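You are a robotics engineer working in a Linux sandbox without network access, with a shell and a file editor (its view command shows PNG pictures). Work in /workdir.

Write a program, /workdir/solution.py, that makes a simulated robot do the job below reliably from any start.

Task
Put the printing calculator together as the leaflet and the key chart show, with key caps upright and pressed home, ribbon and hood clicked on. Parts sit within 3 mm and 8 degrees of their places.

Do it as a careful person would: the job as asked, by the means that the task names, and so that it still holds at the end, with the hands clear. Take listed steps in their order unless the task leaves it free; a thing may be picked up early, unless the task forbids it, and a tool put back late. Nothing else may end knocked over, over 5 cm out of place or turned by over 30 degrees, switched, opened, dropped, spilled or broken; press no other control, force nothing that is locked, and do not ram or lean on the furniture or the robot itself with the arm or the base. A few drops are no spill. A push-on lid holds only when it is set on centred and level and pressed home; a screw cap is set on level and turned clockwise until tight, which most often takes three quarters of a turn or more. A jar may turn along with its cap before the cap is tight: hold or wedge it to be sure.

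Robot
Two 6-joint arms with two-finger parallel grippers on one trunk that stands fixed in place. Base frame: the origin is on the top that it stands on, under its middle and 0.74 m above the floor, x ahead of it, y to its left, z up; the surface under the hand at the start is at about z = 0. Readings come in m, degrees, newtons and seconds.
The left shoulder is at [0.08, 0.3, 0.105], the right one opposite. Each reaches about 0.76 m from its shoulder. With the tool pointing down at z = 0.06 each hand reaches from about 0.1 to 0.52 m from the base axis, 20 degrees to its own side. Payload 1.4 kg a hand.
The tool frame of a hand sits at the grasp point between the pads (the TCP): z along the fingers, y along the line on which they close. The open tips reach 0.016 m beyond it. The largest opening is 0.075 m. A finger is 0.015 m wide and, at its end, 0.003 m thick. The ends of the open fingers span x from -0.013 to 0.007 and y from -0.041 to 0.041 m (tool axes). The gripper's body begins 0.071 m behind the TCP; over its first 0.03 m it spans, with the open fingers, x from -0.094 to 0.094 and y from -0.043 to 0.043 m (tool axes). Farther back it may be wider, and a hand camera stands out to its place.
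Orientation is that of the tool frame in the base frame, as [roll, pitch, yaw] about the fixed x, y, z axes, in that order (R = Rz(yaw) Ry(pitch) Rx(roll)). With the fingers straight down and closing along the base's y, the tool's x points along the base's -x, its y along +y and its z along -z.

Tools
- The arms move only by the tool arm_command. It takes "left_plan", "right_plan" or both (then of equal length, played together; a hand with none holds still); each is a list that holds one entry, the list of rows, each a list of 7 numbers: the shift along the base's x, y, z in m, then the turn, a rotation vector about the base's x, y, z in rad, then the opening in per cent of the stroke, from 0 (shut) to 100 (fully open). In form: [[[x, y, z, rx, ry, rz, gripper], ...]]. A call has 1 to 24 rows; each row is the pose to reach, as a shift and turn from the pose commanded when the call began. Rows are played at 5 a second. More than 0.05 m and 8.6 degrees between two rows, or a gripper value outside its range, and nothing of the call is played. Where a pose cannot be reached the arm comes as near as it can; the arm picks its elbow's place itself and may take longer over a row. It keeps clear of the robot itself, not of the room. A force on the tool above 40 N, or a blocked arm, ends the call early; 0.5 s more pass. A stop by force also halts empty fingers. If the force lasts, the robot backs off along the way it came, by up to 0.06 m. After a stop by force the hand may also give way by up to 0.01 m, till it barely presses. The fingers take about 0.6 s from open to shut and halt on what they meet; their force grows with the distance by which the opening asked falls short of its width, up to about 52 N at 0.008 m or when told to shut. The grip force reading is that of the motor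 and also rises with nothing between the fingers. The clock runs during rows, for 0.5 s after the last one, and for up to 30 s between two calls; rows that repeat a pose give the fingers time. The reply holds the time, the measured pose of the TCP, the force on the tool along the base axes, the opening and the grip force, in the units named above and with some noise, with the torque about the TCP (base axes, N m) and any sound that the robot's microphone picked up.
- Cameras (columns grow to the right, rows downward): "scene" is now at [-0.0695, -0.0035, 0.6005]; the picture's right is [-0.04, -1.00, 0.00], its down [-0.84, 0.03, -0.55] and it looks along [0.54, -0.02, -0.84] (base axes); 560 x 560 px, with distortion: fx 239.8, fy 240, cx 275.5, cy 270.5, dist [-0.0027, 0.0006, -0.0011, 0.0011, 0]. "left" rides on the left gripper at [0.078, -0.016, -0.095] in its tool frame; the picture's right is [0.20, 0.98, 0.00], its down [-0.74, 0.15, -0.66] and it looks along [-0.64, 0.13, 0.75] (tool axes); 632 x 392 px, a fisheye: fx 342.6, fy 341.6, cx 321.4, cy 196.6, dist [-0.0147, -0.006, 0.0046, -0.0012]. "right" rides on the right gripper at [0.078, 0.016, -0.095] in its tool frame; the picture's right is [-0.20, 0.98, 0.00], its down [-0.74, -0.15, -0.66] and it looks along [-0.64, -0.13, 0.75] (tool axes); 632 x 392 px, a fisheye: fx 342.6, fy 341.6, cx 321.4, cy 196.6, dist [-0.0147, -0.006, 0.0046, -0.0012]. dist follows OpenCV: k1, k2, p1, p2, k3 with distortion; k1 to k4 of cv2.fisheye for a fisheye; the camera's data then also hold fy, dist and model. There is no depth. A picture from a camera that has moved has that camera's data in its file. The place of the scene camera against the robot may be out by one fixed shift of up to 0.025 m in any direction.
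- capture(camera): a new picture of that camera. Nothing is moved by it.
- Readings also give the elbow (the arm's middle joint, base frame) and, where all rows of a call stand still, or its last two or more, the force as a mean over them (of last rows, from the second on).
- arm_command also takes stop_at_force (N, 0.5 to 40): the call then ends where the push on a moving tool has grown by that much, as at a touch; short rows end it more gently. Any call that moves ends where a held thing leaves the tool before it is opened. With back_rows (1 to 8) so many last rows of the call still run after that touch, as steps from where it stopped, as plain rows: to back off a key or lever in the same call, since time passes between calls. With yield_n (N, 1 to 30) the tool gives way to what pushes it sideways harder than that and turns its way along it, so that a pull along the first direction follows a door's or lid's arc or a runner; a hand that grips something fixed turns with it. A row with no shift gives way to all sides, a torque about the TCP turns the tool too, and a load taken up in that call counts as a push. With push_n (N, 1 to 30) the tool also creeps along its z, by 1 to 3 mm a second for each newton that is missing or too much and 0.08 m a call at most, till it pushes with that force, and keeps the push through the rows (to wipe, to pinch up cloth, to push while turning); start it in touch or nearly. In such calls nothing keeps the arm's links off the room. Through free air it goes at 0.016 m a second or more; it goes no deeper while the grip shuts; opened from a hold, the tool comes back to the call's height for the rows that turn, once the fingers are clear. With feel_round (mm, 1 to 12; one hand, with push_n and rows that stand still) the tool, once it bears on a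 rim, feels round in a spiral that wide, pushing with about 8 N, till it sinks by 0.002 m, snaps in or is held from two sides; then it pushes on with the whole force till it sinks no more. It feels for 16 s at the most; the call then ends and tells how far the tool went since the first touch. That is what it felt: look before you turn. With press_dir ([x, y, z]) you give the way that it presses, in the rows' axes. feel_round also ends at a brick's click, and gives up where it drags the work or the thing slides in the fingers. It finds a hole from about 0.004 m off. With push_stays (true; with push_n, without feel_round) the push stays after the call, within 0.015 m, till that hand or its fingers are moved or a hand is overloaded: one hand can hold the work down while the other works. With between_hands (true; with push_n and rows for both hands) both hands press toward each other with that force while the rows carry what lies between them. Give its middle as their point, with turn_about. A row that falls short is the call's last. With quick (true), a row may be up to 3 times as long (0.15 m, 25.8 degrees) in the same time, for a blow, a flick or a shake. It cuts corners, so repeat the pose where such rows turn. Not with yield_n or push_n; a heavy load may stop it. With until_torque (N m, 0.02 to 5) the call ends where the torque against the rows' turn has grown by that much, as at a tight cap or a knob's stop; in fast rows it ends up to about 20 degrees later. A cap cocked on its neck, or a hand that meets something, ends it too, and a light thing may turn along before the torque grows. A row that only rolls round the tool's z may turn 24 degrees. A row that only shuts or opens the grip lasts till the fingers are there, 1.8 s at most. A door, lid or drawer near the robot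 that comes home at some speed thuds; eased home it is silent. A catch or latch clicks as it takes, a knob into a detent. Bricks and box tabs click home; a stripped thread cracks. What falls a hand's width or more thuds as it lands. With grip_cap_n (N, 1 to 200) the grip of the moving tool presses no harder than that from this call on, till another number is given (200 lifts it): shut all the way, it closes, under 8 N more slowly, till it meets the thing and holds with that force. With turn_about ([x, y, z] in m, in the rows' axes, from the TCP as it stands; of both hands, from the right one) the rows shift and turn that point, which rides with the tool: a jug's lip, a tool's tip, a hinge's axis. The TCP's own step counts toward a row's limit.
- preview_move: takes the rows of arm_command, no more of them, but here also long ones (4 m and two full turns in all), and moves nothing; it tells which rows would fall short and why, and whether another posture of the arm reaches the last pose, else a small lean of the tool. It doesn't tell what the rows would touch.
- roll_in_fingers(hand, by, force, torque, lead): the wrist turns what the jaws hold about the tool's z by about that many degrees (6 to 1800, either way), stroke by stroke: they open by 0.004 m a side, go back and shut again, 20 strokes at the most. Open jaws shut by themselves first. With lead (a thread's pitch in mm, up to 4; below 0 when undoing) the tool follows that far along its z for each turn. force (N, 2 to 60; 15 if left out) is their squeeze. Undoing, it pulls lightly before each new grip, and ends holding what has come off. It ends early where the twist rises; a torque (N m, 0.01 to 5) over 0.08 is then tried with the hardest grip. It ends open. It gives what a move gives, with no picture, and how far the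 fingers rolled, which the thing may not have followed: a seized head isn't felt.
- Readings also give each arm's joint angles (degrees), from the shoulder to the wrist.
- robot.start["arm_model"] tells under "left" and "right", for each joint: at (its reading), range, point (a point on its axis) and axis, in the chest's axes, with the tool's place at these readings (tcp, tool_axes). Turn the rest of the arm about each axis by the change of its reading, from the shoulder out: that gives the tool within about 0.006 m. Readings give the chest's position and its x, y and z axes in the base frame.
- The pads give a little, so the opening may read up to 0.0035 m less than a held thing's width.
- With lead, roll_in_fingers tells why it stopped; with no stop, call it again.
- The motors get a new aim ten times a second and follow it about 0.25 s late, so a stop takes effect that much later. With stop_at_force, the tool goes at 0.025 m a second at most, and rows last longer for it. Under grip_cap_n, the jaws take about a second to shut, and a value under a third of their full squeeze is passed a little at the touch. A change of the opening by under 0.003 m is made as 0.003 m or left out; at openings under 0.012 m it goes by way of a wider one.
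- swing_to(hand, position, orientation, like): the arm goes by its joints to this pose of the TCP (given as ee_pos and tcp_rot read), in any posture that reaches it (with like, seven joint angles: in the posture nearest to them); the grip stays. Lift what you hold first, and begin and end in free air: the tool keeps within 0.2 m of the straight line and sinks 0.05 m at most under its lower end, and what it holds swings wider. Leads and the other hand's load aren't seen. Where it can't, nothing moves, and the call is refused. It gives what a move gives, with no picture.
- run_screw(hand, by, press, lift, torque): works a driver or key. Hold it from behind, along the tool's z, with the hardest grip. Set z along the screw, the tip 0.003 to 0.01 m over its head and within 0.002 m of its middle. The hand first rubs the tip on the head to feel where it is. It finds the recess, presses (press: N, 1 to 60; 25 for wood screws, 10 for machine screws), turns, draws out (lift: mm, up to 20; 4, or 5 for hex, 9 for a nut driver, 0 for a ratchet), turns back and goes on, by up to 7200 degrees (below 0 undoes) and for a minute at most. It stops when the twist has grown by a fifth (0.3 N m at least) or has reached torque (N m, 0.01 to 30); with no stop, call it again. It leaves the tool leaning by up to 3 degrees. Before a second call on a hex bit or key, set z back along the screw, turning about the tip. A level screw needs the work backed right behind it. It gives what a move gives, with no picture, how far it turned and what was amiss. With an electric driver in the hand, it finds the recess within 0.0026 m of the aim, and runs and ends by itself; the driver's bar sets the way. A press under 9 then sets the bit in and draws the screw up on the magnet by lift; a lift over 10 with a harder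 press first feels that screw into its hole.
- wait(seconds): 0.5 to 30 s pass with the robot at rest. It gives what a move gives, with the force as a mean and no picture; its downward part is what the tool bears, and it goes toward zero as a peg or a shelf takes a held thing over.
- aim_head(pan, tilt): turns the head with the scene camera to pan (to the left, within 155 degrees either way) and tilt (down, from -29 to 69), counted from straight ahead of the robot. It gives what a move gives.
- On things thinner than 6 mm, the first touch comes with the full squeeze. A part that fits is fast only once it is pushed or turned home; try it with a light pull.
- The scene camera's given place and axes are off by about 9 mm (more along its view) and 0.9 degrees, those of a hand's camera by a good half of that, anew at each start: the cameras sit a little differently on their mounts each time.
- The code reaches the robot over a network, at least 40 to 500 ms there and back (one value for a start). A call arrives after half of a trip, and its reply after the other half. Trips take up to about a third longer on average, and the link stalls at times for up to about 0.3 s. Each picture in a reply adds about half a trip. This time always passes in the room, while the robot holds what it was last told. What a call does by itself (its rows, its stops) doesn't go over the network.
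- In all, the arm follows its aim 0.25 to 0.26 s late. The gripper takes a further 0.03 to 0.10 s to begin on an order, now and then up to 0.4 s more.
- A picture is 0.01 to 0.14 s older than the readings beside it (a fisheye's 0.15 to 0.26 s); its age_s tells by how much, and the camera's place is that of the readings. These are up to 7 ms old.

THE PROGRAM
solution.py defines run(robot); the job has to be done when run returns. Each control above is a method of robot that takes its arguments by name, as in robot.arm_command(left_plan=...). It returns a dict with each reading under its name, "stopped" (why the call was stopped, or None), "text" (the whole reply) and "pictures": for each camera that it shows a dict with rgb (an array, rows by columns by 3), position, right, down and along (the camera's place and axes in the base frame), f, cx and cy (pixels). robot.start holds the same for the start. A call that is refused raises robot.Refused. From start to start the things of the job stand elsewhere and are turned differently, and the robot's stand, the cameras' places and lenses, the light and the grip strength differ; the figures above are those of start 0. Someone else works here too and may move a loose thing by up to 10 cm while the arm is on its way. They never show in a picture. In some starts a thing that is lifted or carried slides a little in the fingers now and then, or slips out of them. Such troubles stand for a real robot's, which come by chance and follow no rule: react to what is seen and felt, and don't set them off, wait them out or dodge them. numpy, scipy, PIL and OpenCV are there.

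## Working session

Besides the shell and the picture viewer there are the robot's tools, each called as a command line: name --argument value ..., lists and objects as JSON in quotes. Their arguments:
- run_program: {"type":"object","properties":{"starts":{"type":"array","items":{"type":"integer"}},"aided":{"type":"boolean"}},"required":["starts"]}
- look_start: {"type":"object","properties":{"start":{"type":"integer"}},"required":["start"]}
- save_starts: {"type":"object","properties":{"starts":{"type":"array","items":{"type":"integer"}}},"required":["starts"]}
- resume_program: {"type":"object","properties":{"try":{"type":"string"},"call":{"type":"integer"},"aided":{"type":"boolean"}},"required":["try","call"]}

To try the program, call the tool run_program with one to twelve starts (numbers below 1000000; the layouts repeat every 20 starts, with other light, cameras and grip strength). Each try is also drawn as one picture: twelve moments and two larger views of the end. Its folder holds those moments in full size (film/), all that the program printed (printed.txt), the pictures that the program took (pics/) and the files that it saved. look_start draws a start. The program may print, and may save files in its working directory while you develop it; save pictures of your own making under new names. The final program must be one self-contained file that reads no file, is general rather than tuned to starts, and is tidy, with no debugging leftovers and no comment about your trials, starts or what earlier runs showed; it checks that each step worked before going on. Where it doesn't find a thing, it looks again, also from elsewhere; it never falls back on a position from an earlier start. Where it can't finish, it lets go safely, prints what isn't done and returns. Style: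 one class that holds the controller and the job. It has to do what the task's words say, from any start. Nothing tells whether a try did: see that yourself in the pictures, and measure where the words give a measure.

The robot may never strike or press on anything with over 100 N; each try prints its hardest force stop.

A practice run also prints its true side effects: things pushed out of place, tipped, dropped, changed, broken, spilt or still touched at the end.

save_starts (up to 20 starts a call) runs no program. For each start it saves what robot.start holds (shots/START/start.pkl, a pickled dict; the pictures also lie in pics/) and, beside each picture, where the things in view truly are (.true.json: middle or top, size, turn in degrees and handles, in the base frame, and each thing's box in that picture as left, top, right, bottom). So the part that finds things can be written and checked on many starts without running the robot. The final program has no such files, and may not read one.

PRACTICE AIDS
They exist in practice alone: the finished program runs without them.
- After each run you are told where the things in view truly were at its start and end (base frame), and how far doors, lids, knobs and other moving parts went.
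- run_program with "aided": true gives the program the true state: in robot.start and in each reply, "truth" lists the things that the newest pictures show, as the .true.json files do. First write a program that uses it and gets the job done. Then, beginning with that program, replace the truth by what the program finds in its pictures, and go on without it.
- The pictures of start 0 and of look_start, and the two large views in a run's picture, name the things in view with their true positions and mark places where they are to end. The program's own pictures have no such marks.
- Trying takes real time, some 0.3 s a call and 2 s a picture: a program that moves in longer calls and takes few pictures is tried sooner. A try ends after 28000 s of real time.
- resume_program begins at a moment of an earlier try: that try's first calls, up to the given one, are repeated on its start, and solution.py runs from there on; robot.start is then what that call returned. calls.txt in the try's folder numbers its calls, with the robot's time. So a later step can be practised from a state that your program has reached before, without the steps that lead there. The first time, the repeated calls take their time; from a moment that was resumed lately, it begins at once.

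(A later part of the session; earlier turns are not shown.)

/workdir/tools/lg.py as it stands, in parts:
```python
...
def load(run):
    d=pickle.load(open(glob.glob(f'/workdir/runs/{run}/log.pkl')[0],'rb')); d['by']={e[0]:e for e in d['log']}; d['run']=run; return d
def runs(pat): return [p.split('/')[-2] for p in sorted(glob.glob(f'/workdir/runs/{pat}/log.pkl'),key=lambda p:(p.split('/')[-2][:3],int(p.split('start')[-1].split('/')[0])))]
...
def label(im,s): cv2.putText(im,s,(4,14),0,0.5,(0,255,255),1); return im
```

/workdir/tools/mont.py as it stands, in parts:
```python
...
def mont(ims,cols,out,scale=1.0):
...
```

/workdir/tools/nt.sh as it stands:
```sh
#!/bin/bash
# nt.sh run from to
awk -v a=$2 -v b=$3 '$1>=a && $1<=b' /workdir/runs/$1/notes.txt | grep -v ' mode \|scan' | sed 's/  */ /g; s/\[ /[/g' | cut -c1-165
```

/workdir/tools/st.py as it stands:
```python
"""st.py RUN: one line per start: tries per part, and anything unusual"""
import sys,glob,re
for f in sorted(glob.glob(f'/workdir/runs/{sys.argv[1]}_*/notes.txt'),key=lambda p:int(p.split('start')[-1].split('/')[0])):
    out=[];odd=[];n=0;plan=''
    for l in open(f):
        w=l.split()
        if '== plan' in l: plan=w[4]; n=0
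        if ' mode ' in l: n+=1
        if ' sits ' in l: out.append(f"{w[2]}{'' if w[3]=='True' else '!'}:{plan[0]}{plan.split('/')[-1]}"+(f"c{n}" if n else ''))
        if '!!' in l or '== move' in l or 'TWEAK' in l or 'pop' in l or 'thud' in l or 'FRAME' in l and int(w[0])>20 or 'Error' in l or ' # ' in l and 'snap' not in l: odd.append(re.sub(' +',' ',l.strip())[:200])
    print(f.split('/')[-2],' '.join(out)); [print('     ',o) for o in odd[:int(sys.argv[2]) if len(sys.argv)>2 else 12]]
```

run_program --starts '[0,1,2,3,4,5]' --aided true

```text
start 0: the program ran to its end; ended at 1058 s after 450 calls; force stops 0; side effects: none; picture: runs/023_start0/film.png
truly, at the start (base frame, m): paper roll middle [0.34, -0.185, 0.028], turned -90.0 degrees; zero key cap middle [0.226, 0.244, 0.011], turned -98.0 degrees; one key cap middle [0.344, 0.244, 0.011], turned -91.0 degrees; two key cap middle [0.255, -0.17, 0.011], turned 6.0 degrees; three key cap middle [0.404, 0.184, 0.011], turned -94.0 degrees; four key cap middle [0.284, 0.244, 0.011], turned -177.0 degrees; five key cap middle [0.404, 0.304, 0.011], turned -97.0 degrees; six key cap middle [0.255, -0.29, 0.011], turned -90.0 degrees; seven key cap middle [0.344, 0.184, 0.011], turned 7.0 degrees; eight key cap middle [0.255, -0.23, 0.011], turned -93.0 degrees; nine key cap middle [0.344, 0.304, 0.011], turned -176.0 degrees; total key cap middle [0.284, 0.184, 0.011], turned -96.0 degrees; plus key cap middle [0.404, 0.244, 0.011], turned -89.0 degrees; minus key cap middle [0.284, 0.304, 0.011], turned 8.0 degrees; ribbon cassette middle [0.34, -0.285, 0.012], turned -90.0 degrees; printer hood middle [0.423, -0.23, 0.016], turned -90.0 degrees
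truly, at the end (base frame, m): paper roll middle [0.458, -0.106, 0.031], turned -180.0 degrees; zero key cap middle [0.226, 0.244, 0.011], turned -98.0 degrees; one key cap middle [0.344, 0.244, 0.011], turned -91.0 degrees; two key cap middle [0.255, -0.17, 0.011], turned 6.0 degrees; three key cap middle [0.404, 0.184, 0.011], turned -94.0 degrees; four key cap middle [0.284, 0.244, 0.011], turned -177.0 degrees; five key cap middle [0.404, 0.304, 0.011], turned -97.0 degrees; six key cap middle [0.255, -0.29, 0.011], turned -90.0 degrees; seven key cap middle [0.344, 0.184, 0.011], turned 7.0 degrees; eight key cap middle [0.255, -0.23, 0.011], turned -93.0 degrees; nine key cap middle [0.344, 0.304, 0.011], turned -176.0 degrees; total key cap middle [0.284, 0.184, 0.011], turned -96.0 degrees; plus key cap middle [0.404, 0.244, 0.011], turned -89.0 degrees; minus key cap middle [0.284, 0.304, 0.011], turned 8.0 degrees; printer hood middle [0.389, 0.0, 0.062], turned -90.0 degrees; printing calculator middle [0.35, 0.0, 0.045], turned -90.0 degrees
setback: roll has slipped out of the fingers
setback: roll is not to be found within reach
FAILED KeyboardInterrupt()
calls 451 pictures 135 cpu 503 clock 1057.4

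start 1: the program ran to its end; ended at 751 s after 316 calls; force stops 0; side effects: none; picture: runs/023_start1/film.png
truly, at the start (base frame, m): paper roll middle [0.34, -0.235, 0.028], turned -90.0 degrees; zero key cap middle [0.242, 0.18, 0.011], turned -98.0 degrees; one key cap middle [0.36, 0.18, 0.011], turned -91.0 degrees; two key cap middle [0.255, -0.22, 0.011], turned 6.0 degrees; three key cap middle [0.42, 0.12, 0.011], turned -94.0 degrees; four key cap middle [0.3, 0.18, 0.011], turned -177.0 degrees; five key cap middle [0.42, 0.24, 0.011], turned -97.0 degrees; six key cap middle [0.255, -0.34, 0.011], turned -90.0 degrees; seven key cap middle [0.36, 0.12, 0.011], turned 7.0 degrees; eight key cap middle [0.255, -0.28, 0.011], turned -93.0 degrees; nine key cap middle [0.36, 0.24, 0.011], turned -176.0 degrees; total key cap middle [0.3, 0.12, 0.011], turned -96.0 degrees; plus key cap middle [0.42, 0.18, 0.011], turned -89.0 degrees; minus key cap middle [0.3, 0.24, 0.011], turned 8.0 degrees; ribbon cassette middle [0.34, -0.335, 0.012], turned -90.0 degrees; printer hood middle [0.423, -0.28, 0.016], turned -90.0 degrees
truly, at the end (base frame, m): paper roll middle [0.456, -0.051, 0.078], turned 90.0 degrees; zero key cap middle [0.242, 0.18, 0.011], turned -98.0 degrees; one key cap middle [0.36, 0.18, 0.011], turned -91.0 degrees; two key cap middle [0.255, -0.22, 0.011], turned 6.0 degrees; three key cap middle [0.42, 0.12, 0.011], turned -94.0 degrees; four key cap middle [0.3, 0.18, 0.011], turned -177.0 degrees; five key cap middle [0.42, 0.24, 0.011], turned -97.0 degrees; six key cap middle [0.255, -0.34, 0.011], turned -90.0 degrees; seven key cap middle [0.36, 0.12, 0.011], turned 7.0 degrees; eight key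 cap middle [0.255, -0.28, 0.011], turned -93.0 degrees; nine key cap middle [0.36, 0.24, 0.011], turned -176.0 degrees; total key cap middle [0.3, 0.12, 0.011], turned -96.0 degrees; plus key cap middle [0.42, 0.18, 0.011], turned -89.0 degrees; minus key cap middle [0.3, 0.24, 0.011], turned 8.0 degrees; printer hood middle [0.389, -0.05, 0.062], turned -90.0 degrees; printing calculator middle [0.35, -0.05, 0.045], turned -90.0 degrees
setback: roll has slipped out of the fingers
FAILED KeyboardInterrupt()
calls 316 pictures 89 cpu 284 clock 750.3

start 2: the program ran to its end; ended at 973 s after 450 calls; force stops 0; side effects: none; picture: runs/023_start2/film.png
truly, at the start (base frame, m): paper roll middle [0.29, -0.185, 0.028], turned -90.0 degrees; zero key cap middle [0.178, 0.229, 0.011], turned -100.0 degrees; one key cap middle [0.296, 0.225, 0.011], turned -93.0 degrees; two key cap middle [0.205, -0.17, 0.011], turned 6.0 degrees; three key cap middle [0.354, 0.163, 0.011], turned -96.0 degrees; four key cap middle [0.236, 0.227, 0.011], turned -179.0 degrees; five key cap middle [0.357, 0.283, 0.011], turned -99.0 degrees; six key cap middle [0.205, -0.29, 0.011], turned -90.0 degrees; seven key cap middle [0.294, 0.165, 0.011], turned 5.0 degrees; eight key cap middle [0.205, -0.23, 0.011], turned -93.0 degrees; nine key cap middle [0.297, 0.285, 0.011], turned -178.0 degrees; total key cap middle [0.234, 0.167, 0.011], turned -98.0 degrees; plus key cap middle [0.355, 0.223, 0.011], turned -91.0 degrees; minus key cap middle [0.237, 0.287, 0.011], turned 6.0 degrees; ribbon cassette middle [0.29, -0.285, 0.012], turned -90.0 degrees; printer hood middle [0.373, -0.23, 0.016], turned -90.0 degrees
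truly, at the end (base frame, m): paper roll middle [0.407, -0.004, 0.095], turned -90.0 degrees; zero key cap middle [0.178, 0.229, 0.011], turned -100.0 degrees; one key cap middle [0.296, 0.225, 0.011], turned -93.0 degrees; two key cap middle [0.205, -0.17, 0.011], turned 6.0 degrees; three key cap middle [0.354, 0.163, 0.011], turned -96.0 degrees; four key cap middle [0.236, 0.227, 0.011], turned -179.0 degrees; five key cap middle [0.357, 0.283, 0.011], turned -99.0 degrees; six key cap middle [0.205, -0.29, 0.011], turned -90.0 degrees; seven key cap middle [0.294, 0.165, 0.011], turned 5.0 degrees; eight key cap middle [0.205, -0.23, 0.011], turned -93.0 degrees; nine key cap middle [0.297, 0.285, 0.011], turned -178.0 degrees; total key cap middle [0.234, 0.167, 0.011], turned -98.0 degrees; plus key cap middle [0.355, 0.223, 0.011], turned -91.0 degrees; minus key cap middle [0.237, 0.287, 0.011], turned 6.0 degrees; printer hood middle [0.339, 0.0, 0.062], turned -90.0 degrees; hood tray middle [0.29, -0.23, 0.006], turned -90.0 degrees
setback: roll has slipped out of the fingers
setback: roll is not to be found within reach
FAILED KeyboardInterrupt()
calls 451 pictures 109 cpu 381 clock 930.6

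start 3: the program ran to its end; ended at 630 s after 450 calls; force stops 0; side effects: none; picture: runs/023_start3/film.png
truly, at the start (base frame, m): paper roll middle [0.34, -0.085, 0.028], turned -90.0 degrees; zero key cap middle [0.224, 0.333, 0.011], turned -98.0 degrees; one key cap middle [0.342, 0.334, 0.011], turned -91.0 degrees; two key cap middle [0.255, -0.07, 0.011], turned 6.0 degrees; three key cap middle [0.402, 0.274, 0.011], turned -94.0 degrees; four key cap middle [0.282, 0.333, 0.011], turned -177.0 degrees; five key cap middle [0.401, 0.394, 0.011], turned -97.0 degrees; six key cap middle [0.255, -0.19, 0.011], turned -90.0 degrees; seven key cap middle [0.342, 0.274, 0.011], turned 7.0 degrees; eight key cap middle [0.255, -0.13, 0.011], turned -93.0 degrees; nine key cap middle [0.341, 0.394, 0.011], turned -176.0 degrees; total key cap middle [0.282, 0.273, 0.011], turned -96.0 degrees; plus key cap middle [0.402, 0.334, 0.011], turned -89.0 degrees; minus key cap middle [0.281, 0.393, 0.011], turned 8.0 degrees; ribbon cassette middle [0.34, -0.185, 0.012], turned -90.0 degrees; printer hood middle [0.423, -0.13, 0.016], turned -90.0 degrees
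truly, at the end (base frame, m): paper roll middle [0.379, -0.05, 0.032], turned -79.0 degrees; zero key cap middle [0.224, 0.333, 0.011], turned -98.0 degrees; one key cap middle [0.342, 0.334, 0.011], turned -91.0 degrees; two key cap middle [0.255, -0.07, 0.011], turned 6.0 degrees; three key cap middle [0.402, 0.274, 0.011], turned -94.0 degrees; four key cap middle [0.282, 0.333, 0.011], turned -177.0 degrees; five key cap middle [0.401, 0.394, 0.011], turned -97.0 degrees; six key cap middle [0.255, -0.19, 0.011], turned -90.0 degrees; seven key cap middle [0.342, 0.274, 0.011], turned 7.0 degrees; eight key cap middle [0.255, -0.13, 0.011], turned -93.0 degrees; nine key cap middle [0.341, 0.394, 0.011], turned -176.0 degrees; total key cap middle [0.282, 0.273, 0.011], turned -96.0 degrees; plus key cap middle [0.402, 0.334, 0.011], turned -89.0 degrees; minus key cap middle [0.281, 0.393, 0.011], turned 8.0 degrees; printer hood middle [0.389, 0.1, 0.062], turned -91.0 degrees; key tray middle [0.322, 0.334, 0.006], turned -90.0 degrees
setback: roll has slipped out of the fingers
setback: roll does not lie between the fingers
FAILED KeyboardInterrupt()
calls 451 pictures 71 cpu 247 clock 588.7

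start 4: the program ran to its end; ended at 1135 s after 449 calls; force stops 0; side effects: none; picture: runs/023_start4/film.png
truly, at the start (base frame, m): paper roll middle [0.34, -0.185, 0.028], turned -90.0 degrees; zero key cap middle [0.235, 0.236, 0.011], turned -95.0 degrees; one key cap middle [0.352, 0.241, 0.011], turned -88.0 degrees; two key cap middle [0.255, -0.17, 0.011], turned 6.0 degrees; three key cap middle [0.415, 0.184, 0.011], turned -91.0 degrees; four key cap middle [0.293, 0.238, 0.011], turned -174.0 degrees; five key cap middle [0.409, 0.304, 0.011], turned -94.0 degrees; six key cap middle [0.255, -0.29, 0.011], turned -90.0 degrees; seven key cap middle [0.355, 0.181, 0.011], turned 10.0 degrees; eight key cap middle [0.255, -0.23, 0.011], turned -93.0 degrees; nine key cap middle [0.35, 0.301, 0.011], turned -173.0 degrees; total key cap middle [0.295, 0.178, 0.011], turned -93.0 degrees; plus key cap middle [0.412, 0.244, 0.011], turned -86.0 degrees; minus key cap middle [0.29, 0.298, 0.011], turned 11.0 degrees; ribbon cassette middle [0.34, -0.285, 0.012], turned -90.0 degrees; printer hood middle [0.423, -0.23, 0.016], turned -90.0 degrees
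truly, at the end (base frame, m): paper roll middle [0.452, -0.004, 0.095], turned -69.0 degrees; zero key cap middle [0.235, 0.236, 0.011], turned -95.0 degrees; one key cap middle [0.352, 0.241, 0.011], turned -88.0 degrees; two key cap middle [0.255, -0.17, 0.011], turned 6.0 degrees; three key cap middle [0.415, 0.184, 0.011], turned -91.0 degrees; four key cap middle [0.293, 0.238, 0.011], turned -174.0 degrees; five key cap middle [0.409, 0.304, 0.011], turned -94.0 degrees; six key cap middle [0.255, -0.29, 0.011], turned -90.0 degrees; seven key cap middle [0.355, 0.181, 0.011], turned 10.0 degrees; eight key cap middle [0.255, -0.23, 0.011], turned -93.0 degrees; nine key cap middle [0.35, 0.301, 0.011], turned -173.0 degrees; total key cap middle [0.295, 0.178, 0.011], turned -93.0 degrees; plus key cap middle [0.412, 0.244, 0.011], turned -86.0 degrees; minus key cap middle [0.29, 0.298, 0.011], turned 11.0 degrees; printer hood middle [0.389, 0.0, 0.062], turned -90.0 degrees; key tray middle [0.332, 0.24, 0.006], turned -87.0 degrees
setback: roll has slipped out of the fingers
setback: roll is not to be found within reach
setback: roll is not to be found within reach
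setback: roll could not be fitted
not done, still to be fitted: roll 7 8 9 - 4 5 6 + 1 2 3 T 0
calls 449 pictures 127 cpu 433 clock 1134.8

start 5: the program ran to its end; ended at 518 s after 230 calls; force stops 0; side effects: none; picture: runs/023_start5/film.png
truly, at the start (base frame, m): paper roll middle [0.34, -0.185, 0.028], turned -90.0 degrees; zero key cap middle [0.238, 0.243, 0.011], turned -99.0 degrees; one key cap middle [0.356, 0.241, 0.011], turned -92.0 degrees; two key cap middle [0.255, -0.17, 0.011], turned 6.0 degrees; three key cap middle [0.416, 0.181, 0.011], turned -95.0 degrees; four key cap middle [0.296, 0.242, 0.011], turned -178.0 degrees; five key cap middle [0.417, 0.301, 0.011], turned -98.0 degrees; six key cap middle [0.255, -0.29, 0.011], turned -90.0 degrees; seven key cap middle [0.356, 0.181, 0.011], turned 6.0 degrees; eight key cap middle [0.255, -0.23, 0.011], turned -93.0 degrees; nine key cap middle [0.357, 0.301, 0.011], turned -177.0 degrees; total key cap middle [0.296, 0.182, 0.011], turned -97.0 degrees; plus key cap middle [0.416, 0.241, 0.011], turned -90.0 degrees; minus key cap middle [0.297, 0.302, 0.011], turned 7.0 degrees; ribbon cassette middle [0.34, -0.285, 0.012], turned -90.0 degrees; printer hood middle [0.423, -0.23, 0.016], turned -90.0 degrees
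truly, at the end (base frame, m): paper roll middle [0.457, 0.0, 0.078], turned 90.0 degrees; zero key cap middle [0.238, 0.243, 0.011], turned -99.0 degrees; one key cap middle [0.356, 0.241, 0.011], turned -92.0 degrees; two key cap middle [0.255, -0.17, 0.011], turned 6.0 degrees; three key cap middle [0.416, 0.181, 0.011], turned -95.0 degrees; four key cap middle [0.296, 0.242, 0.011], turned -178.0 degrees; five key cap middle [0.417, 0.301, 0.011], turned -98.0 degrees; six key cap middle [0.255, -0.29, 0.011], turned -90.0 degrees; seven key cap middle [0.356, 0.181, 0.011], turned 6.0 degrees; eight key cap middle [0.255, -0.23, 0.011], turned -93.0 degrees; nine key cap middle [0.357, 0.301, 0.011], turned -177.0 degrees; total key cap middle [0.296, 0.182, 0.011], turned -97.0 degrees; plus key cap middle [0.416, 0.241, 0.011], turned -90.0 degrees; minus key cap middle [0.297, 0.302, 0.011], turned 7.0 degrees; printer hood middle [0.389, 0.0, 0.062], turned -90.0 degrees; printing calculator middle [0.35, 0.0, 0.045], turned -90.0 degrees
setback: roll has slipped out of the fingers
FAILED KeyboardInterrupt()
calls 230 pictures 65 cpu 183 clock 517.7
```

```bash
cd /workdir; python tools/st.py 023 20; ls runs/023_start0/film | head -20; cat > scratch/q6.py <<'E'
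import sys; sys.path.insert(0,'/workdir/tools')
from lg import *
for r in runs(sys.argv[1]+'*'):
    d=load(r); t0={x['name'].split()[0]:x for x in d['start']['truth']}; o=np.array(t0['ribbon']['centre'][:2])*1000+[10,285]
    key=sys.argv[2]; last=None; out=[]
    for n,name,k,rep in d['log']:
        t=[x for x in rep.get('truth',[]) if x['name'].startswith(key) and 'tray' not in x['name']]
        if t and name=='capture':
            c=np.array(t[0]['centre'])*1000-[*o,0]; s=(tuple(c.round()),t[0]['yaw'],t[0].get('tilt'),t[0]['foot_top_z'])
            if s!=last: out.append(f'{n}:{c.round()} yaw {t[0]["yaw"]} tilt {t[0].get("tilt")} {t[0]["foot_top_z"]}')
            last=s
    print(r); [print('   ',x) for x in out[:8]]; load.cache_clear()
E
python scratch/q6.py 023 paper
```

```text
023_start0 ribbon:r10c1 hood:r10c1
      83 TWEAK slip roll carry 0.61
      85 !! set_on roll has slipped out of the fingers
      236 == move roll None [ 107.53 -107.36 28.7 ] [ 0. 0. 89.23] None
      245 !! approach roll is not to be found within reach
      248 FRAME [-1.73 -0.77 3.47] [-0. -0.08 -0.27]
      450 == move roll None [ 107.21 -107.5 28.74] [ 0. 0. 89.06] None
      view = self.survey(*places.pop(0))
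023_start1 ribbon:r10c1 hood:r20c1 roll:r30c1
      97 TWEAK slip roll carry 0.74
      99 !! set_on roll has slipped out of the fingers
      255 == move roll None [ 131.1 -208. 27.89] [0. 0. 0.26] None
      266 == move roll r90/0 spare 24 merit 22 [ 92.14 -134.66 34.79] [ 11.89 -19.95 -2.57] tool 87/12 -> 90/0 at [ 30. -245. 28.] left 0
023_start2 ribbon:r10c2 hood:r10c1
      81 TWEAK slip roll carry 0.82
      82 # arm_command None ['right hand out of reach, approached as far as the arm can: row 1 (row 1: joint 4 at its end (1 is at the shoulder); short by 0.011 m and 0.0 degrees)']
      83 !! set_on roll has slipped out of the fingers
      271 == move roll r-90/0 spare 24 merit 23 [ 32.33 -352.75 27.9 ] [ 0. 0. 89.5] tool -0/0 -> 90/0 at [ 30. -290. 28.] left 0
      295 !! approach roll is not to be found within reach
      298 FRAME [-0.3 0.01 0.57] [-0. 0.07 -0. ]
      332 == move roll None [ 124.74 -161.53 26.88] [0. 0. 2.21] None
023_start3 ribbon:r30c1 hood:r30c1
      84 TWEAK slip roll carry 0.27
      86 !! set_on roll has slipped out of the fingers
      136 !! pick_up roll does not lie between the fingers
023_start4 ribbon:r20c1 hood:r20c1
      81 TWEAK slip roll carry 0.9
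      82 # arm_command None ['right hand out of reach, approached as far as the arm can: row 1 (row 1: joint 4 at its end (1 is at the shoulder); short by 0.014 m and 0.0 degrees)']
      83 !! set_on roll has slipped out of the fingers
      248 !! approach roll is not to be found within reach
      250 FRAME [-0.25 0.05 19.1 ] [0.03 0.03 0.01]
      448 !! approach roll is not to be found within reach
023_start5 ribbon:r20c1 hood:r20c1 roll:r20c1
      81 TWEAK slip roll carry 0.43
      83 !! set_on roll has slipped out of the fingers
      191 == move roll r-90/0 spare 24 merit 21 [ 31.69 -122.65 36.22] [-0.72 7.45 -0.3 ] tool -90/1 -> 90/0 at [ 30. -245. 28.] left 0
00_0s.png
01_40s.png
02_88s.png
03_111s.png
04_161s.png
05_229s.png
06_336s.png
07_482s.png
08_662s.png
09_784s.png
10_929s.png
11_1058s.png
023_start0
    4:[ -10. -185.   28.] yaw -90.0 tilt 0 [0.004, 0.052]
    88:[ 108. -106.   31.] yaw -180.0 tilt 103 [0.002, 0.06]
023_start1
    4:[ -10. -185.   28.] yaw -90.0 tilt 0 [0.004, 0.052]
    103:[  92. -134.   33.] yaw 92.0 tilt 148 [-0.007, 0.074]
    283:[  27. -243.   28.] yaw 91.0 tilt 165 [-0.001, 0.057]
    306:[107.  -1. 134.] yaw 90.0 tilt 165 [0.105, 0.163]
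    308:[106.   0. 117.] yaw 90.0 tilt 165 [0.088, 0.147]
    310:[108.  -2. 105.] yaw 90.0 tilt 165 [0.076, 0.134]
    312:[107.  -1.  78.] yaw 90.0 tilt 165 [0.049, 0.108]
    316:[106.  -1.  78.] yaw 90.0 tilt 150 [0.045, 0.111]
023_start2
    4:[ -10. -185.   28.] yaw -90.0 tilt 0 [0.004, 0.052]
    86:[107.  -4.  95.] yaw -90.0 tilt 46 [0.046, 0.143]
023_start3
    4:[ -10. -185.   28.] yaw -90.0 tilt 0 [0.004, 0.052]
    90:[  32. -150.   32.] yaw -79.0 tilt 38 [-0.007, 0.071]
    135:[  28. -150.   32.] yaw -79.0 tilt 29 [-0.006, 0.069]
    140:[  29. -150.   32.] yaw -79.0 tilt 29 [-0.006, 0.069]
023_start4
    4:[ -10. -185.   28.] yaw -90.0 tilt 0 [0.004, 0.052]
    87:[102.  -4.  95.] yaw -69.0 tilt 45 [0.046, 0.144]
023_start5
    4:[ -10. -185.   28.] yaw -90.0 tilt 0 [0.004, 0.052]
    86:[  32. -122.   35.] yaw -90.0 tilt 0 [0.011, 0.059]
    209:[  29. -244.   28.] yaw 90.0 tilt 15 [-0.001, 0.057]
    220:[110.   0. 134.] yaw 90.0 tilt 15 [0.104, 0.163]
    222:[107.   1. 115.] yaw 90.0 tilt 16 [0.085, 0.146]
    224:[107.   0. 104.] yaw 90.0 tilt 16 [0.074, 0.134]
    226:[107.   0.  78.] yaw 90.0 tilt 15 [0.049, 0.108]
    230:[107.   0.  78.] yaw 90.0 tilt 30 [0.045, 0.111]
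```

```bash
cd /workdir && cat > scratch/q7.py <<'E'
import sys; sys.path.insert(0,'/workdir/tools')
from lg import *
ims=[]
for r in runs('021*')+runs('022_start110')+runs('023*'):
    d=load(r); S=[(n,rep['pictures']['scene']) for n,name,k,rep in d['log'] if name=='capture' and k['camera']=='scene']
    print(r,[n for n,_ in S])
    if len(S)>1 and len(ims)<12:
        a,b=[cv2.GaussianBlur(p['rgb'].astype('f4'),(0,0),1) for n,p in S[:2]]
        diff=np.log(b+14)-np.log(a+14); print(np.median(diff,axis=(0,1)),np.std(diff[200:300,100:150]))
        c=(slice(150,350),slice(110,450))
        ims+=[cv2.resize(x,None,fx=1.8,fy=1.8,interpolation=cv2.INTER_CUBIC) for x in (label(np.ascontiguousarray(S[1][1]['rgb'][c][:,:,::-1]),r),np.clip(128+diff[c][:,:,::-1]*150,0,255).astype('u1'))]
    load.cache_clear()
mont(ims[-8:],2,'scratch/o.png')
E
python scratch/q7.py
```

```text
021_start0 [4]
021_start1 [4]
021_start6 [4]
021_start14 [4]
022_start110 [4, 400]
[-0. -0. -0.] 0.026740735
023_start0 [4, 248]
[0. 0. 0.] 0.36326227
023_start1 [4]
023_start2 [4, 298]
[-0. -0. -0.] 0.12290371
023_start3 [4]
023_start4 [4, 250]
[0. 0. 0.] 0.097784825
023_start5 [4]
```

View /workdir/scratch/o.png

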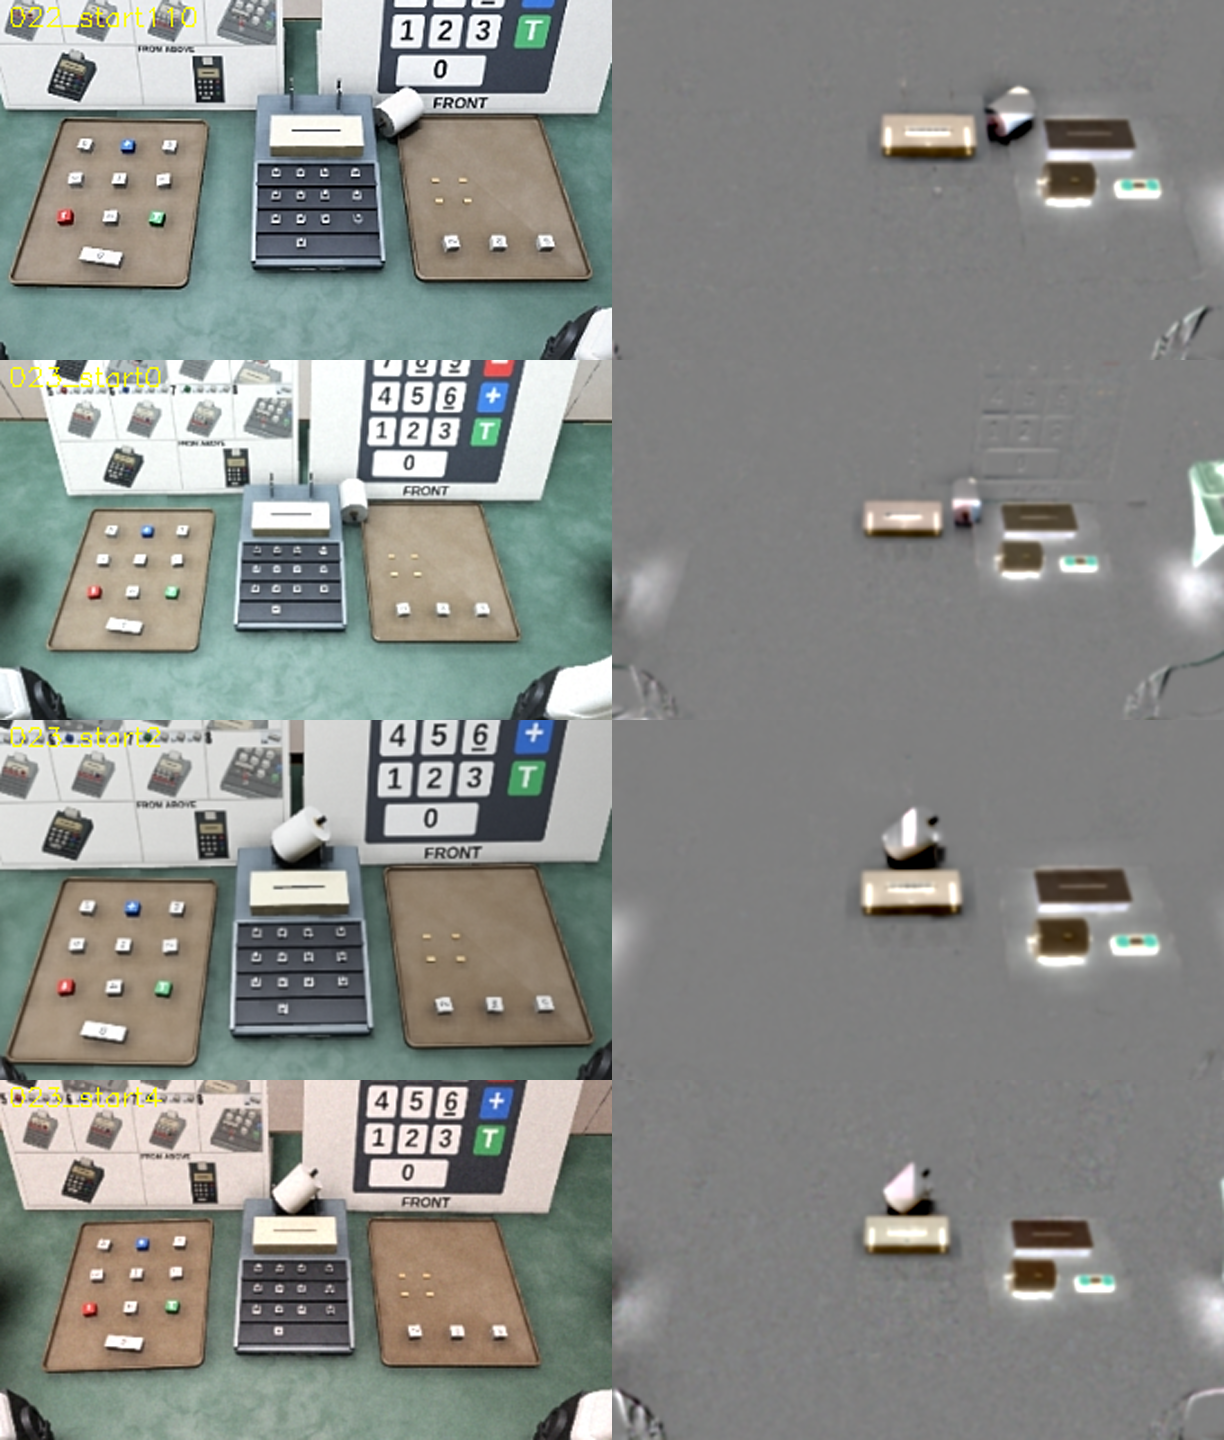

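```bash
cd /workdir && tools/nt.sh 023_start3 84 200; python - <<'E'
import sys; sys.path.insert(0,'/workdir/tools')
from lg import *
from collections import Counter
d=load('023_start3')
print(Counter((name, re if False else (r['text'][:150] if name=='preview_move' else '')) for n,name,k,r in d['log'] if n>140).most_common(6))
E
python tools/sv.py 023_start3 $(python - <<'E'
import sys; sys.path.insert(0,'/workdir/tools')
from lg import *
d=load('023_start3'); print(','.join(str(m['n']) for m in d['views'] if 125<m['n']<137))
E
)
```

```text
84 TWEAK slip roll carry 0.27
86 !! set_on roll has slipped out of the fingers
92 == plan roll r90/30 spare 24 merit 35 [34.05 -152.59 28.37] [0. 0. 7.8]
100 == plan roll l-90/5 spare 24 merit 33 [36.05 -151.04 28.59] [0. 0. 7.67]
105 == plan roll r90/30 spare 24 merit 31 [34.32 -152.4 28.5 ] [0. 0. 10.13]
110 suspects [[-81.0, 25.0, 64.0]]
117 tumbled 0.29 0.43 [-72.49 29.66 52.84] [1.38 10.16 1.01]
121 suspects [[34.0, -150.0, 31.0]]
127 tumbled 0.89 1.03 [33.11 -150.75 33.38] [7.9 4.26 12.2 ]
130 == plan roll l-90/0 spare 24 merit 29 [35.12 -152.21 29.86] [0. 0. 12.31]
136 !! pick_up roll does not lie between the fingers
143 == plan roll l-90/5 spare 24 merit 29 [31.5 -153.21 28.57] [0. 0. 7.85]
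147 == plan roll l-90/10 spare 16 merit 27 [31.79 -152.45 29.15] [0. 0. 9.88]
155 == plan roll r90/30 spare 24 merit 27 [31.32 -152.59 28.35] [0. 0. 8.75]
160 suspects [[106.0, 128.0, 41.0]]
167 tumbled 0.22 0.36 [109.79 125.77 45.63] [-8.64 -2.45 -0.43]
171 suspects [[30.0, -150.0, 31.0]]
177 tumbled 0.90 1.04 [29.34 -151.57 32.82] [7.72 3.54 12.09]
179 == plan roll r90/20 spare 24 merit 29 [31.1 -152.69 30.13] [0. 0. 12.38]
183 == plan roll r90/30 spare 24 merit 26 [29.42 -148.22 30.51] [0. 0. 11.54]
188 suspects []
191 suspects [[-105.0, -56.0, 61.0]]
198 tumbled 0.22 0.36 [-112.01 -38.26 60.77] [17.16 -4.81 163.96]
[(('arm_command', ''), 44), (('preview_move', 'every row is in reach'), 37), (('capture', ''), 32), (('preview_move', "right hand would fall short: row 3, 4, 5 (row 3: the arm would meet the robot's body; short by 0.108 m and 25.0 degrees; no clear posture reaches the "), 16), (('preview_move', "right hand would fall short: row 2, 3, 4 (row 2: the arm would meet the robot's body; short by 0.131 m and 22.0 degrees; no clear posture reaches the "), 16), (('preview_move', 'right hand would fall short: row 2, 3, 4 (row 2: joint 4 at its end (1 is at the shoulder); short by 0.146 m and 25.0 degrees; no clear posture reache'), 15)]
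```

View /workdir/scratch/o.png

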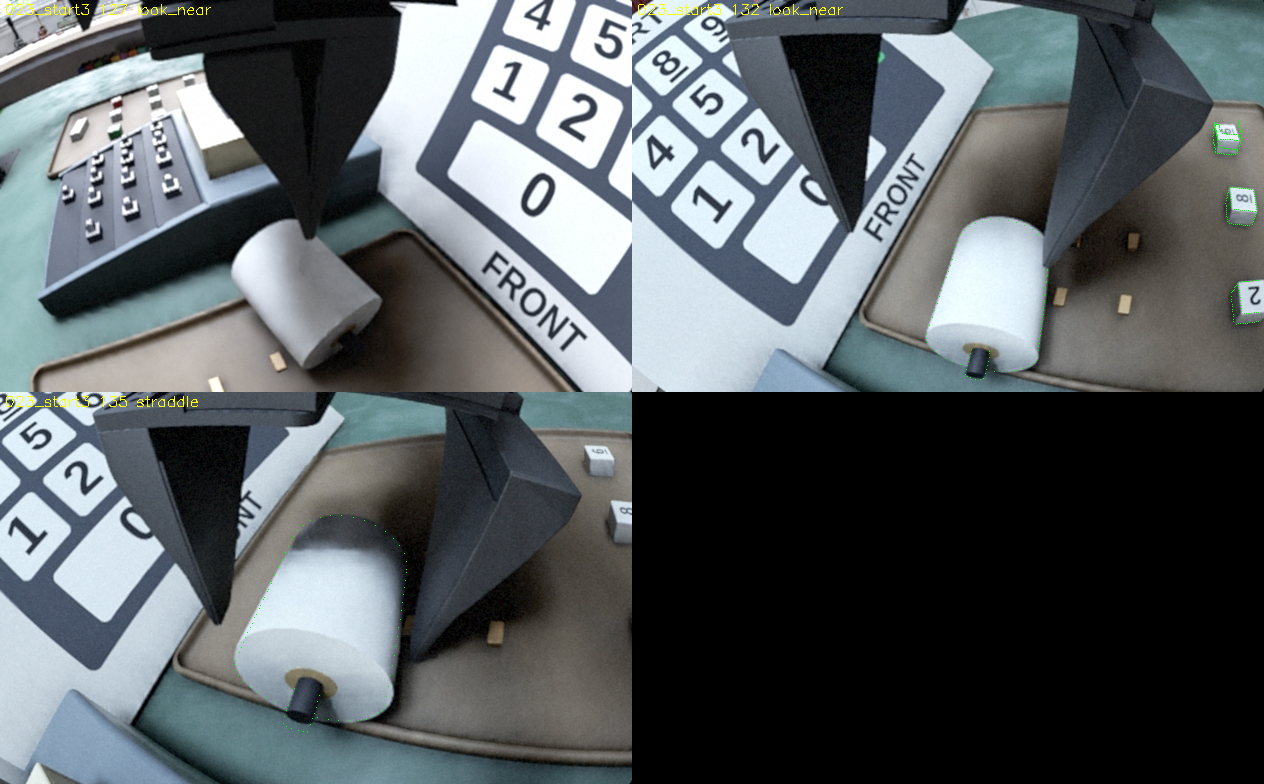

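```bash
cd /workdir && python - <<'E'
import sys; sys.path.insert(0,'/workdir/tools')
from lg import *
d=load('023_start3')
k0=0
for n,name,k,r in d['log']:
    if 196<n<260 or n>440:
        h='left' if 'left_plan' in k else 'right'
        print(n,name,(r['text'][:130] if name=='preview_move' else (h,r.get(h+'_ee_pos'),r.get(h+'_tcp_rot'),r.get(h+'_joint angles')) if name=='arm_command' else ''), np.round(k[h+'_plan'][0][-1],2) if name=='preview_move' and n%4==0 else '')
E
tools/nt.sh 023_start3 199 500
```

```text
197 arm_command ('left', [0.2432, 0.0403, 0.124], [179.8, 10.6, 103.3], [55.7, 9.6, 0.0, 93.5, 66.9, 86.4, -20.6]) 
198 capture  
199 arm_command ('left', [0.2528, 0.43, 0.151], [179.2, 10.0, 178.5], [-31.6, -8.4, 0.0, 105.5, 74.0, 85.2, -32.7]) 
200 preview_move every row is in reach [-0.02  0.28 -0.02  0.05  0.16 -0.    0.  ]
201 arm_command ('right', [0.2483, -0.1317, 0.1324], [178.4, 2.3, 176.6], [35.7, 0.3, 0.0, 102.3, 74.6, 90.2, 39.1]) 
202 capture  
203 arm_command ('right', [0.2583, -0.4134, 0.1488], [-179.4, 11.3, 177.3], [-28.2, -10.2, 0.0, 107.5, 72.3, 85.7, -25.1]) 
204 preview_move every row is in reach [ 0.12 -0.33 -0.02 -0.06  0.12 -0.01  0.  ]
205 arm_command ('left', [0.3793, 0.0968, 0.1332], [-176.7, 4.2, 178.5], [28.9, 28.4, 0.0, 66.5, 79.8, 89.0, 27.3]) 
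206 capture  
207 preview_move every row is in reach 
208 arm_command ('left', [0.3101, 0.0971, 0.1303], [-179.5, -1.1, 178.0], [34.4, 19.7, 0.0, 80.4, 80.5, 89.0, 32.3]) 
209 capture  
210 arm_command ('left', [0.2523, 0.4277, 0.1531], [179.2, 9.9, 179.0], [-31.1, -8.6, 0.0, 105.1, 74.6, 85.4, -31.7]) 
211 preview_move every row is in reach 
212 arm_command ('right', [0.4599, -0.1475, 0.1124], [177.6, 12.4, 176.1], [19.6, 33.4, 0.0, 63.2, 71.0, 92.7, 23.0]) 
213 capture  
214 preview_move every row is in reach 
215 arm_command ('right', [0.4571, -0.1521, 0.1042], [-178.6, 11.1, -108.5], [21.9, 33.6, 0.0, 64.7, 73.4, 82.5, -48.8]) 
216 capture  
217 arm_command ('right', [0.2609, -0.415, 0.1521], [-179.1, 12.1, 178.0], [-28.3, -10.3, 0.0, 106.8, 72.2, 85.5, -25.7]) 
218 preview_move every row is in reach 
219 arm_command ('left', [0.2757, 0.0322, 0.123], [-178.5, 10.0, 178.4], [48.9, 15.0, 0.0, 87.1, 70.1, 96.3, 46.8]) 
220 capture  
221 preview_move every row is in reach 
222 arm_command ('left', [0.2736, 0.0301, 0.1206], [179.7, 10.5, 103.7], [52.6, 15.7, 0.0, 86.8, 67.8, 86.1, -23.3]) 
223 capture  
224 arm_command ('left', [0.2532, 0.4275, 0.1506], [179.4, 10.0, 178.6], [-31.1, -8.6, 0.0, 105.7, 74.1, 85.1, -32.2]) 
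225 preview_move every row is in reach 
226 arm_command ('right', [0.1729, -0.0166, 0.134], [177.0, 1.6, 176.2], [60.8, 7.6, 0.0, 94.3, 74.7, 90.1, 64.6]) 
227 capture  
228 arm_command ('right', [0.2576, -0.4144, 0.15], [-179.2, 11.0, 177.0], [-28.3, -10.0, 0.0, 107.1, 72.6, 86.1, -24.9]) 
229 preview_move every row is in reach 
230 arm_command ('left', [0.22, 0.226, 0.0903], [-179.1, 10.2, 178.2], [22.4, -21.4, 0.0, 128.9, 62.6, 92.7, 20.3]) 
231 capture  
232 preview_move every row is in reach [-0.01  0.   -0.    0.01 -0.03 -1.31  0.  ]
233 arm_command ('left', [0.2216, 0.2272, 0.0887], [179.0, 11.1, 103.4], [27.6, -22.3, 0.0, 129.6, 64.6, 82.3, -48.4]) 
234 capture  
235 preview_move every row is in reach 
236 arm_command ('left', [0.3027, 0.2332, 0.0913], [-179.0, 10.0, 177.8], [14.1, -3.9, 0.0, 115.1, 58.8, 91.1, 11.7]) 
237 capture  
238 preview_move every row is in reach 
239 arm_command ('left', [0.3039, 0.2357, 0.0918], [178.8, 10.5, 104.0], [17.7, -5.0, 0.0, 115.8, 62.6, 81.7, -57.8]) 
240 capture  
241 preview_move every row is in reach 
242 arm_command ('left', [0.2477, 0.0976, 0.1324], [-178.3, -0.4, 177.6], [40.5, 7.3, 0.0, 95.2, 76.7, 88.4, 38.1]) 
243 capture  
244 arm_command ('left', [0.2546, 0.4282, 0.1504], [179.2, 9.7, 179.2], [-30.9, -8.2, 0.0, 105.4, 74.0, 85.6, -31.3]) 
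245 preview_move every row is in reach 
246 arm_command ('right', [0.4584, -0.0684, 0.1058], [177.1, 12.3, 176.2], [28.8, 43.1, 0.0, 48.7, 76.2, 94.1, 31.9]) 
247 capture  
248 preview_move every row is in reach [-0.01 -0.01 -0.   -0.06 -0.04  1.3   0.  ]
249 arm_command ('right', [0.4566, -0.0727, 0.1034], [-178.3, 11.9, -108.6], [31.0, 43.0, 0.0, 49.3, 77.4, 83.6, -39.7]) 
250 capture  
251 preview_move every row is in reach 
252 arm_command ('right', [0.1765, -0.1266, 0.1314], [177.3, 1.5, 176.7], [46.4, -11.1, 0.0, 112.9, 75.1, 89.4, 49.6]) 
253 capture  
254 preview_move right hand would fall short: row 3, 4, 5 (row 3: the arm would meet the robot's body; short by 0.108 m and 25.0 degrees; no clear  
255 preview_move right hand would fall short: row 3, 4, 5 (row 3: the arm would meet the robot's body; short by 0.108 m and 25.0 degrees; no clear  
256 preview_move right hand would fall short: row 2, 3, 4 (row 2: joint 4 at its end (1 is at the shoulder); short by 0.146 m and 25.0 degrees; no  [-0.09 -0.26 -0.1   0.03  0.23 -0.81  0.  ]
257 preview_move right hand would fall short: row 3, 4, 5 (row 3: the arm would meet the robot's body; short by 0.116 m and 23.0 degrees; no clear  
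258 preview_move right hand would fall short: row 2, 3, 4 (row 2: joint 4 at its end (1 is at the shoulder); short by 0.146 m and 25.0 degrees; no  
259 preview_move right hand would fall short: row 3, 4, 5 (row 3: the arm would meet the robot's body; short by 0.116 m and 23.0 degrees; no clear  
441 preview_move right hand would fall short: row 3, 4 (row 3: the arm would meet the robot's body; short by 0.134 m and 20.0 degrees; no clear pos 
442 preview_move right hand would fall short: row 3, 4 (row 3: the arm would meet the robot's body; short by 0.134 m and 20.0 degrees; no clear pos 
443 preview_move right hand would fall short: row 2, 3 (row 2: the arm would meet the robot's body; short by 0.147 m and 26.0 degrees; no clear pos 
444 preview_move right hand would fall short: row 2, 3 (row 2: the arm would meet the robot's body; short by 0.147 m and 26.0 degrees; no clear pos [-0.1  -0.26 -0.1   0.32 -0.12 -0.8   0.  ]
445 preview_move right hand would fall short: row 2, 3 (row 2: the arm would meet the robot's body; short by 0.145 m and 30.0 degrees; no clear pos 
446 preview_move right hand would fall short: row 2, 3 (row 2: the arm would meet the robot's body; short by 0.147 m and 26.0 degrees; no clear pos 
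447 preview_move right hand would fall short: row 2, 3 (row 2: the arm would meet the robot's body; short by 0.147 m and 26.0 degrees; no clear pos 
448 preview_move right hand would fall short: row 2, 3, 4, 5 (row 2: joint 4 at its end (1 is at the shoulder); short by 0.012 m and 4.0 degrees; n [-0.1  -0.26 -0.1  -0.24 -0.35 -0.81  0.  ]
449 preview_move right hand would fall short: row 2, 3, 4 (row 2: joint 4 at its end (1 is at the shoulder); short by 0.152 m and 28.0 degrees; no  
450 preview_move right hand would fall short: row 2, 3, 4, 5 (row 2: joint 4 at its end (1 is at the shoulder); short by 0.012 m and 4.0 degrees; n 
202 suspects []
206 suspects [[30.0, -155.0, 27.0]]
209 suspects [[29.0, -151.0, 32.0], [111.0, -253.0, 48.0], [-75.0, -66.0, 58.0]]
216 tumbled 0.25 0.39 [109.99 -250.04 45.73] [-0.33 -14.23 0.51]
223 tumbled 0.28 0.42 [-61.91 -56.93 57.5 ] [-0.17 6.91 89.55]
227 suspects [[-131.0, 129.0, 25.0], [-48.0, 138.0, 29.0]]
234 tumbled 0.09 0.35 [-120.76 120.34 25.14] [-0.01 -0. 89.8 ]
240 tumbled 0.16 0.42 [-39.1 140.3 25.82] [-0.06 0. 91.7 ]
243 suspects [[28.0, -150.0, 33.0], [111.0, -176.0, 41.0]]
250 tumbled 0.34 0.48 [115.6 -187.63 36.84] [0.61 2.59 0.91]
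253 == plan roll None [-256.65 -483.12 28.01] [0. 0. 43.38]
451 Traceback (most recent call last):
```

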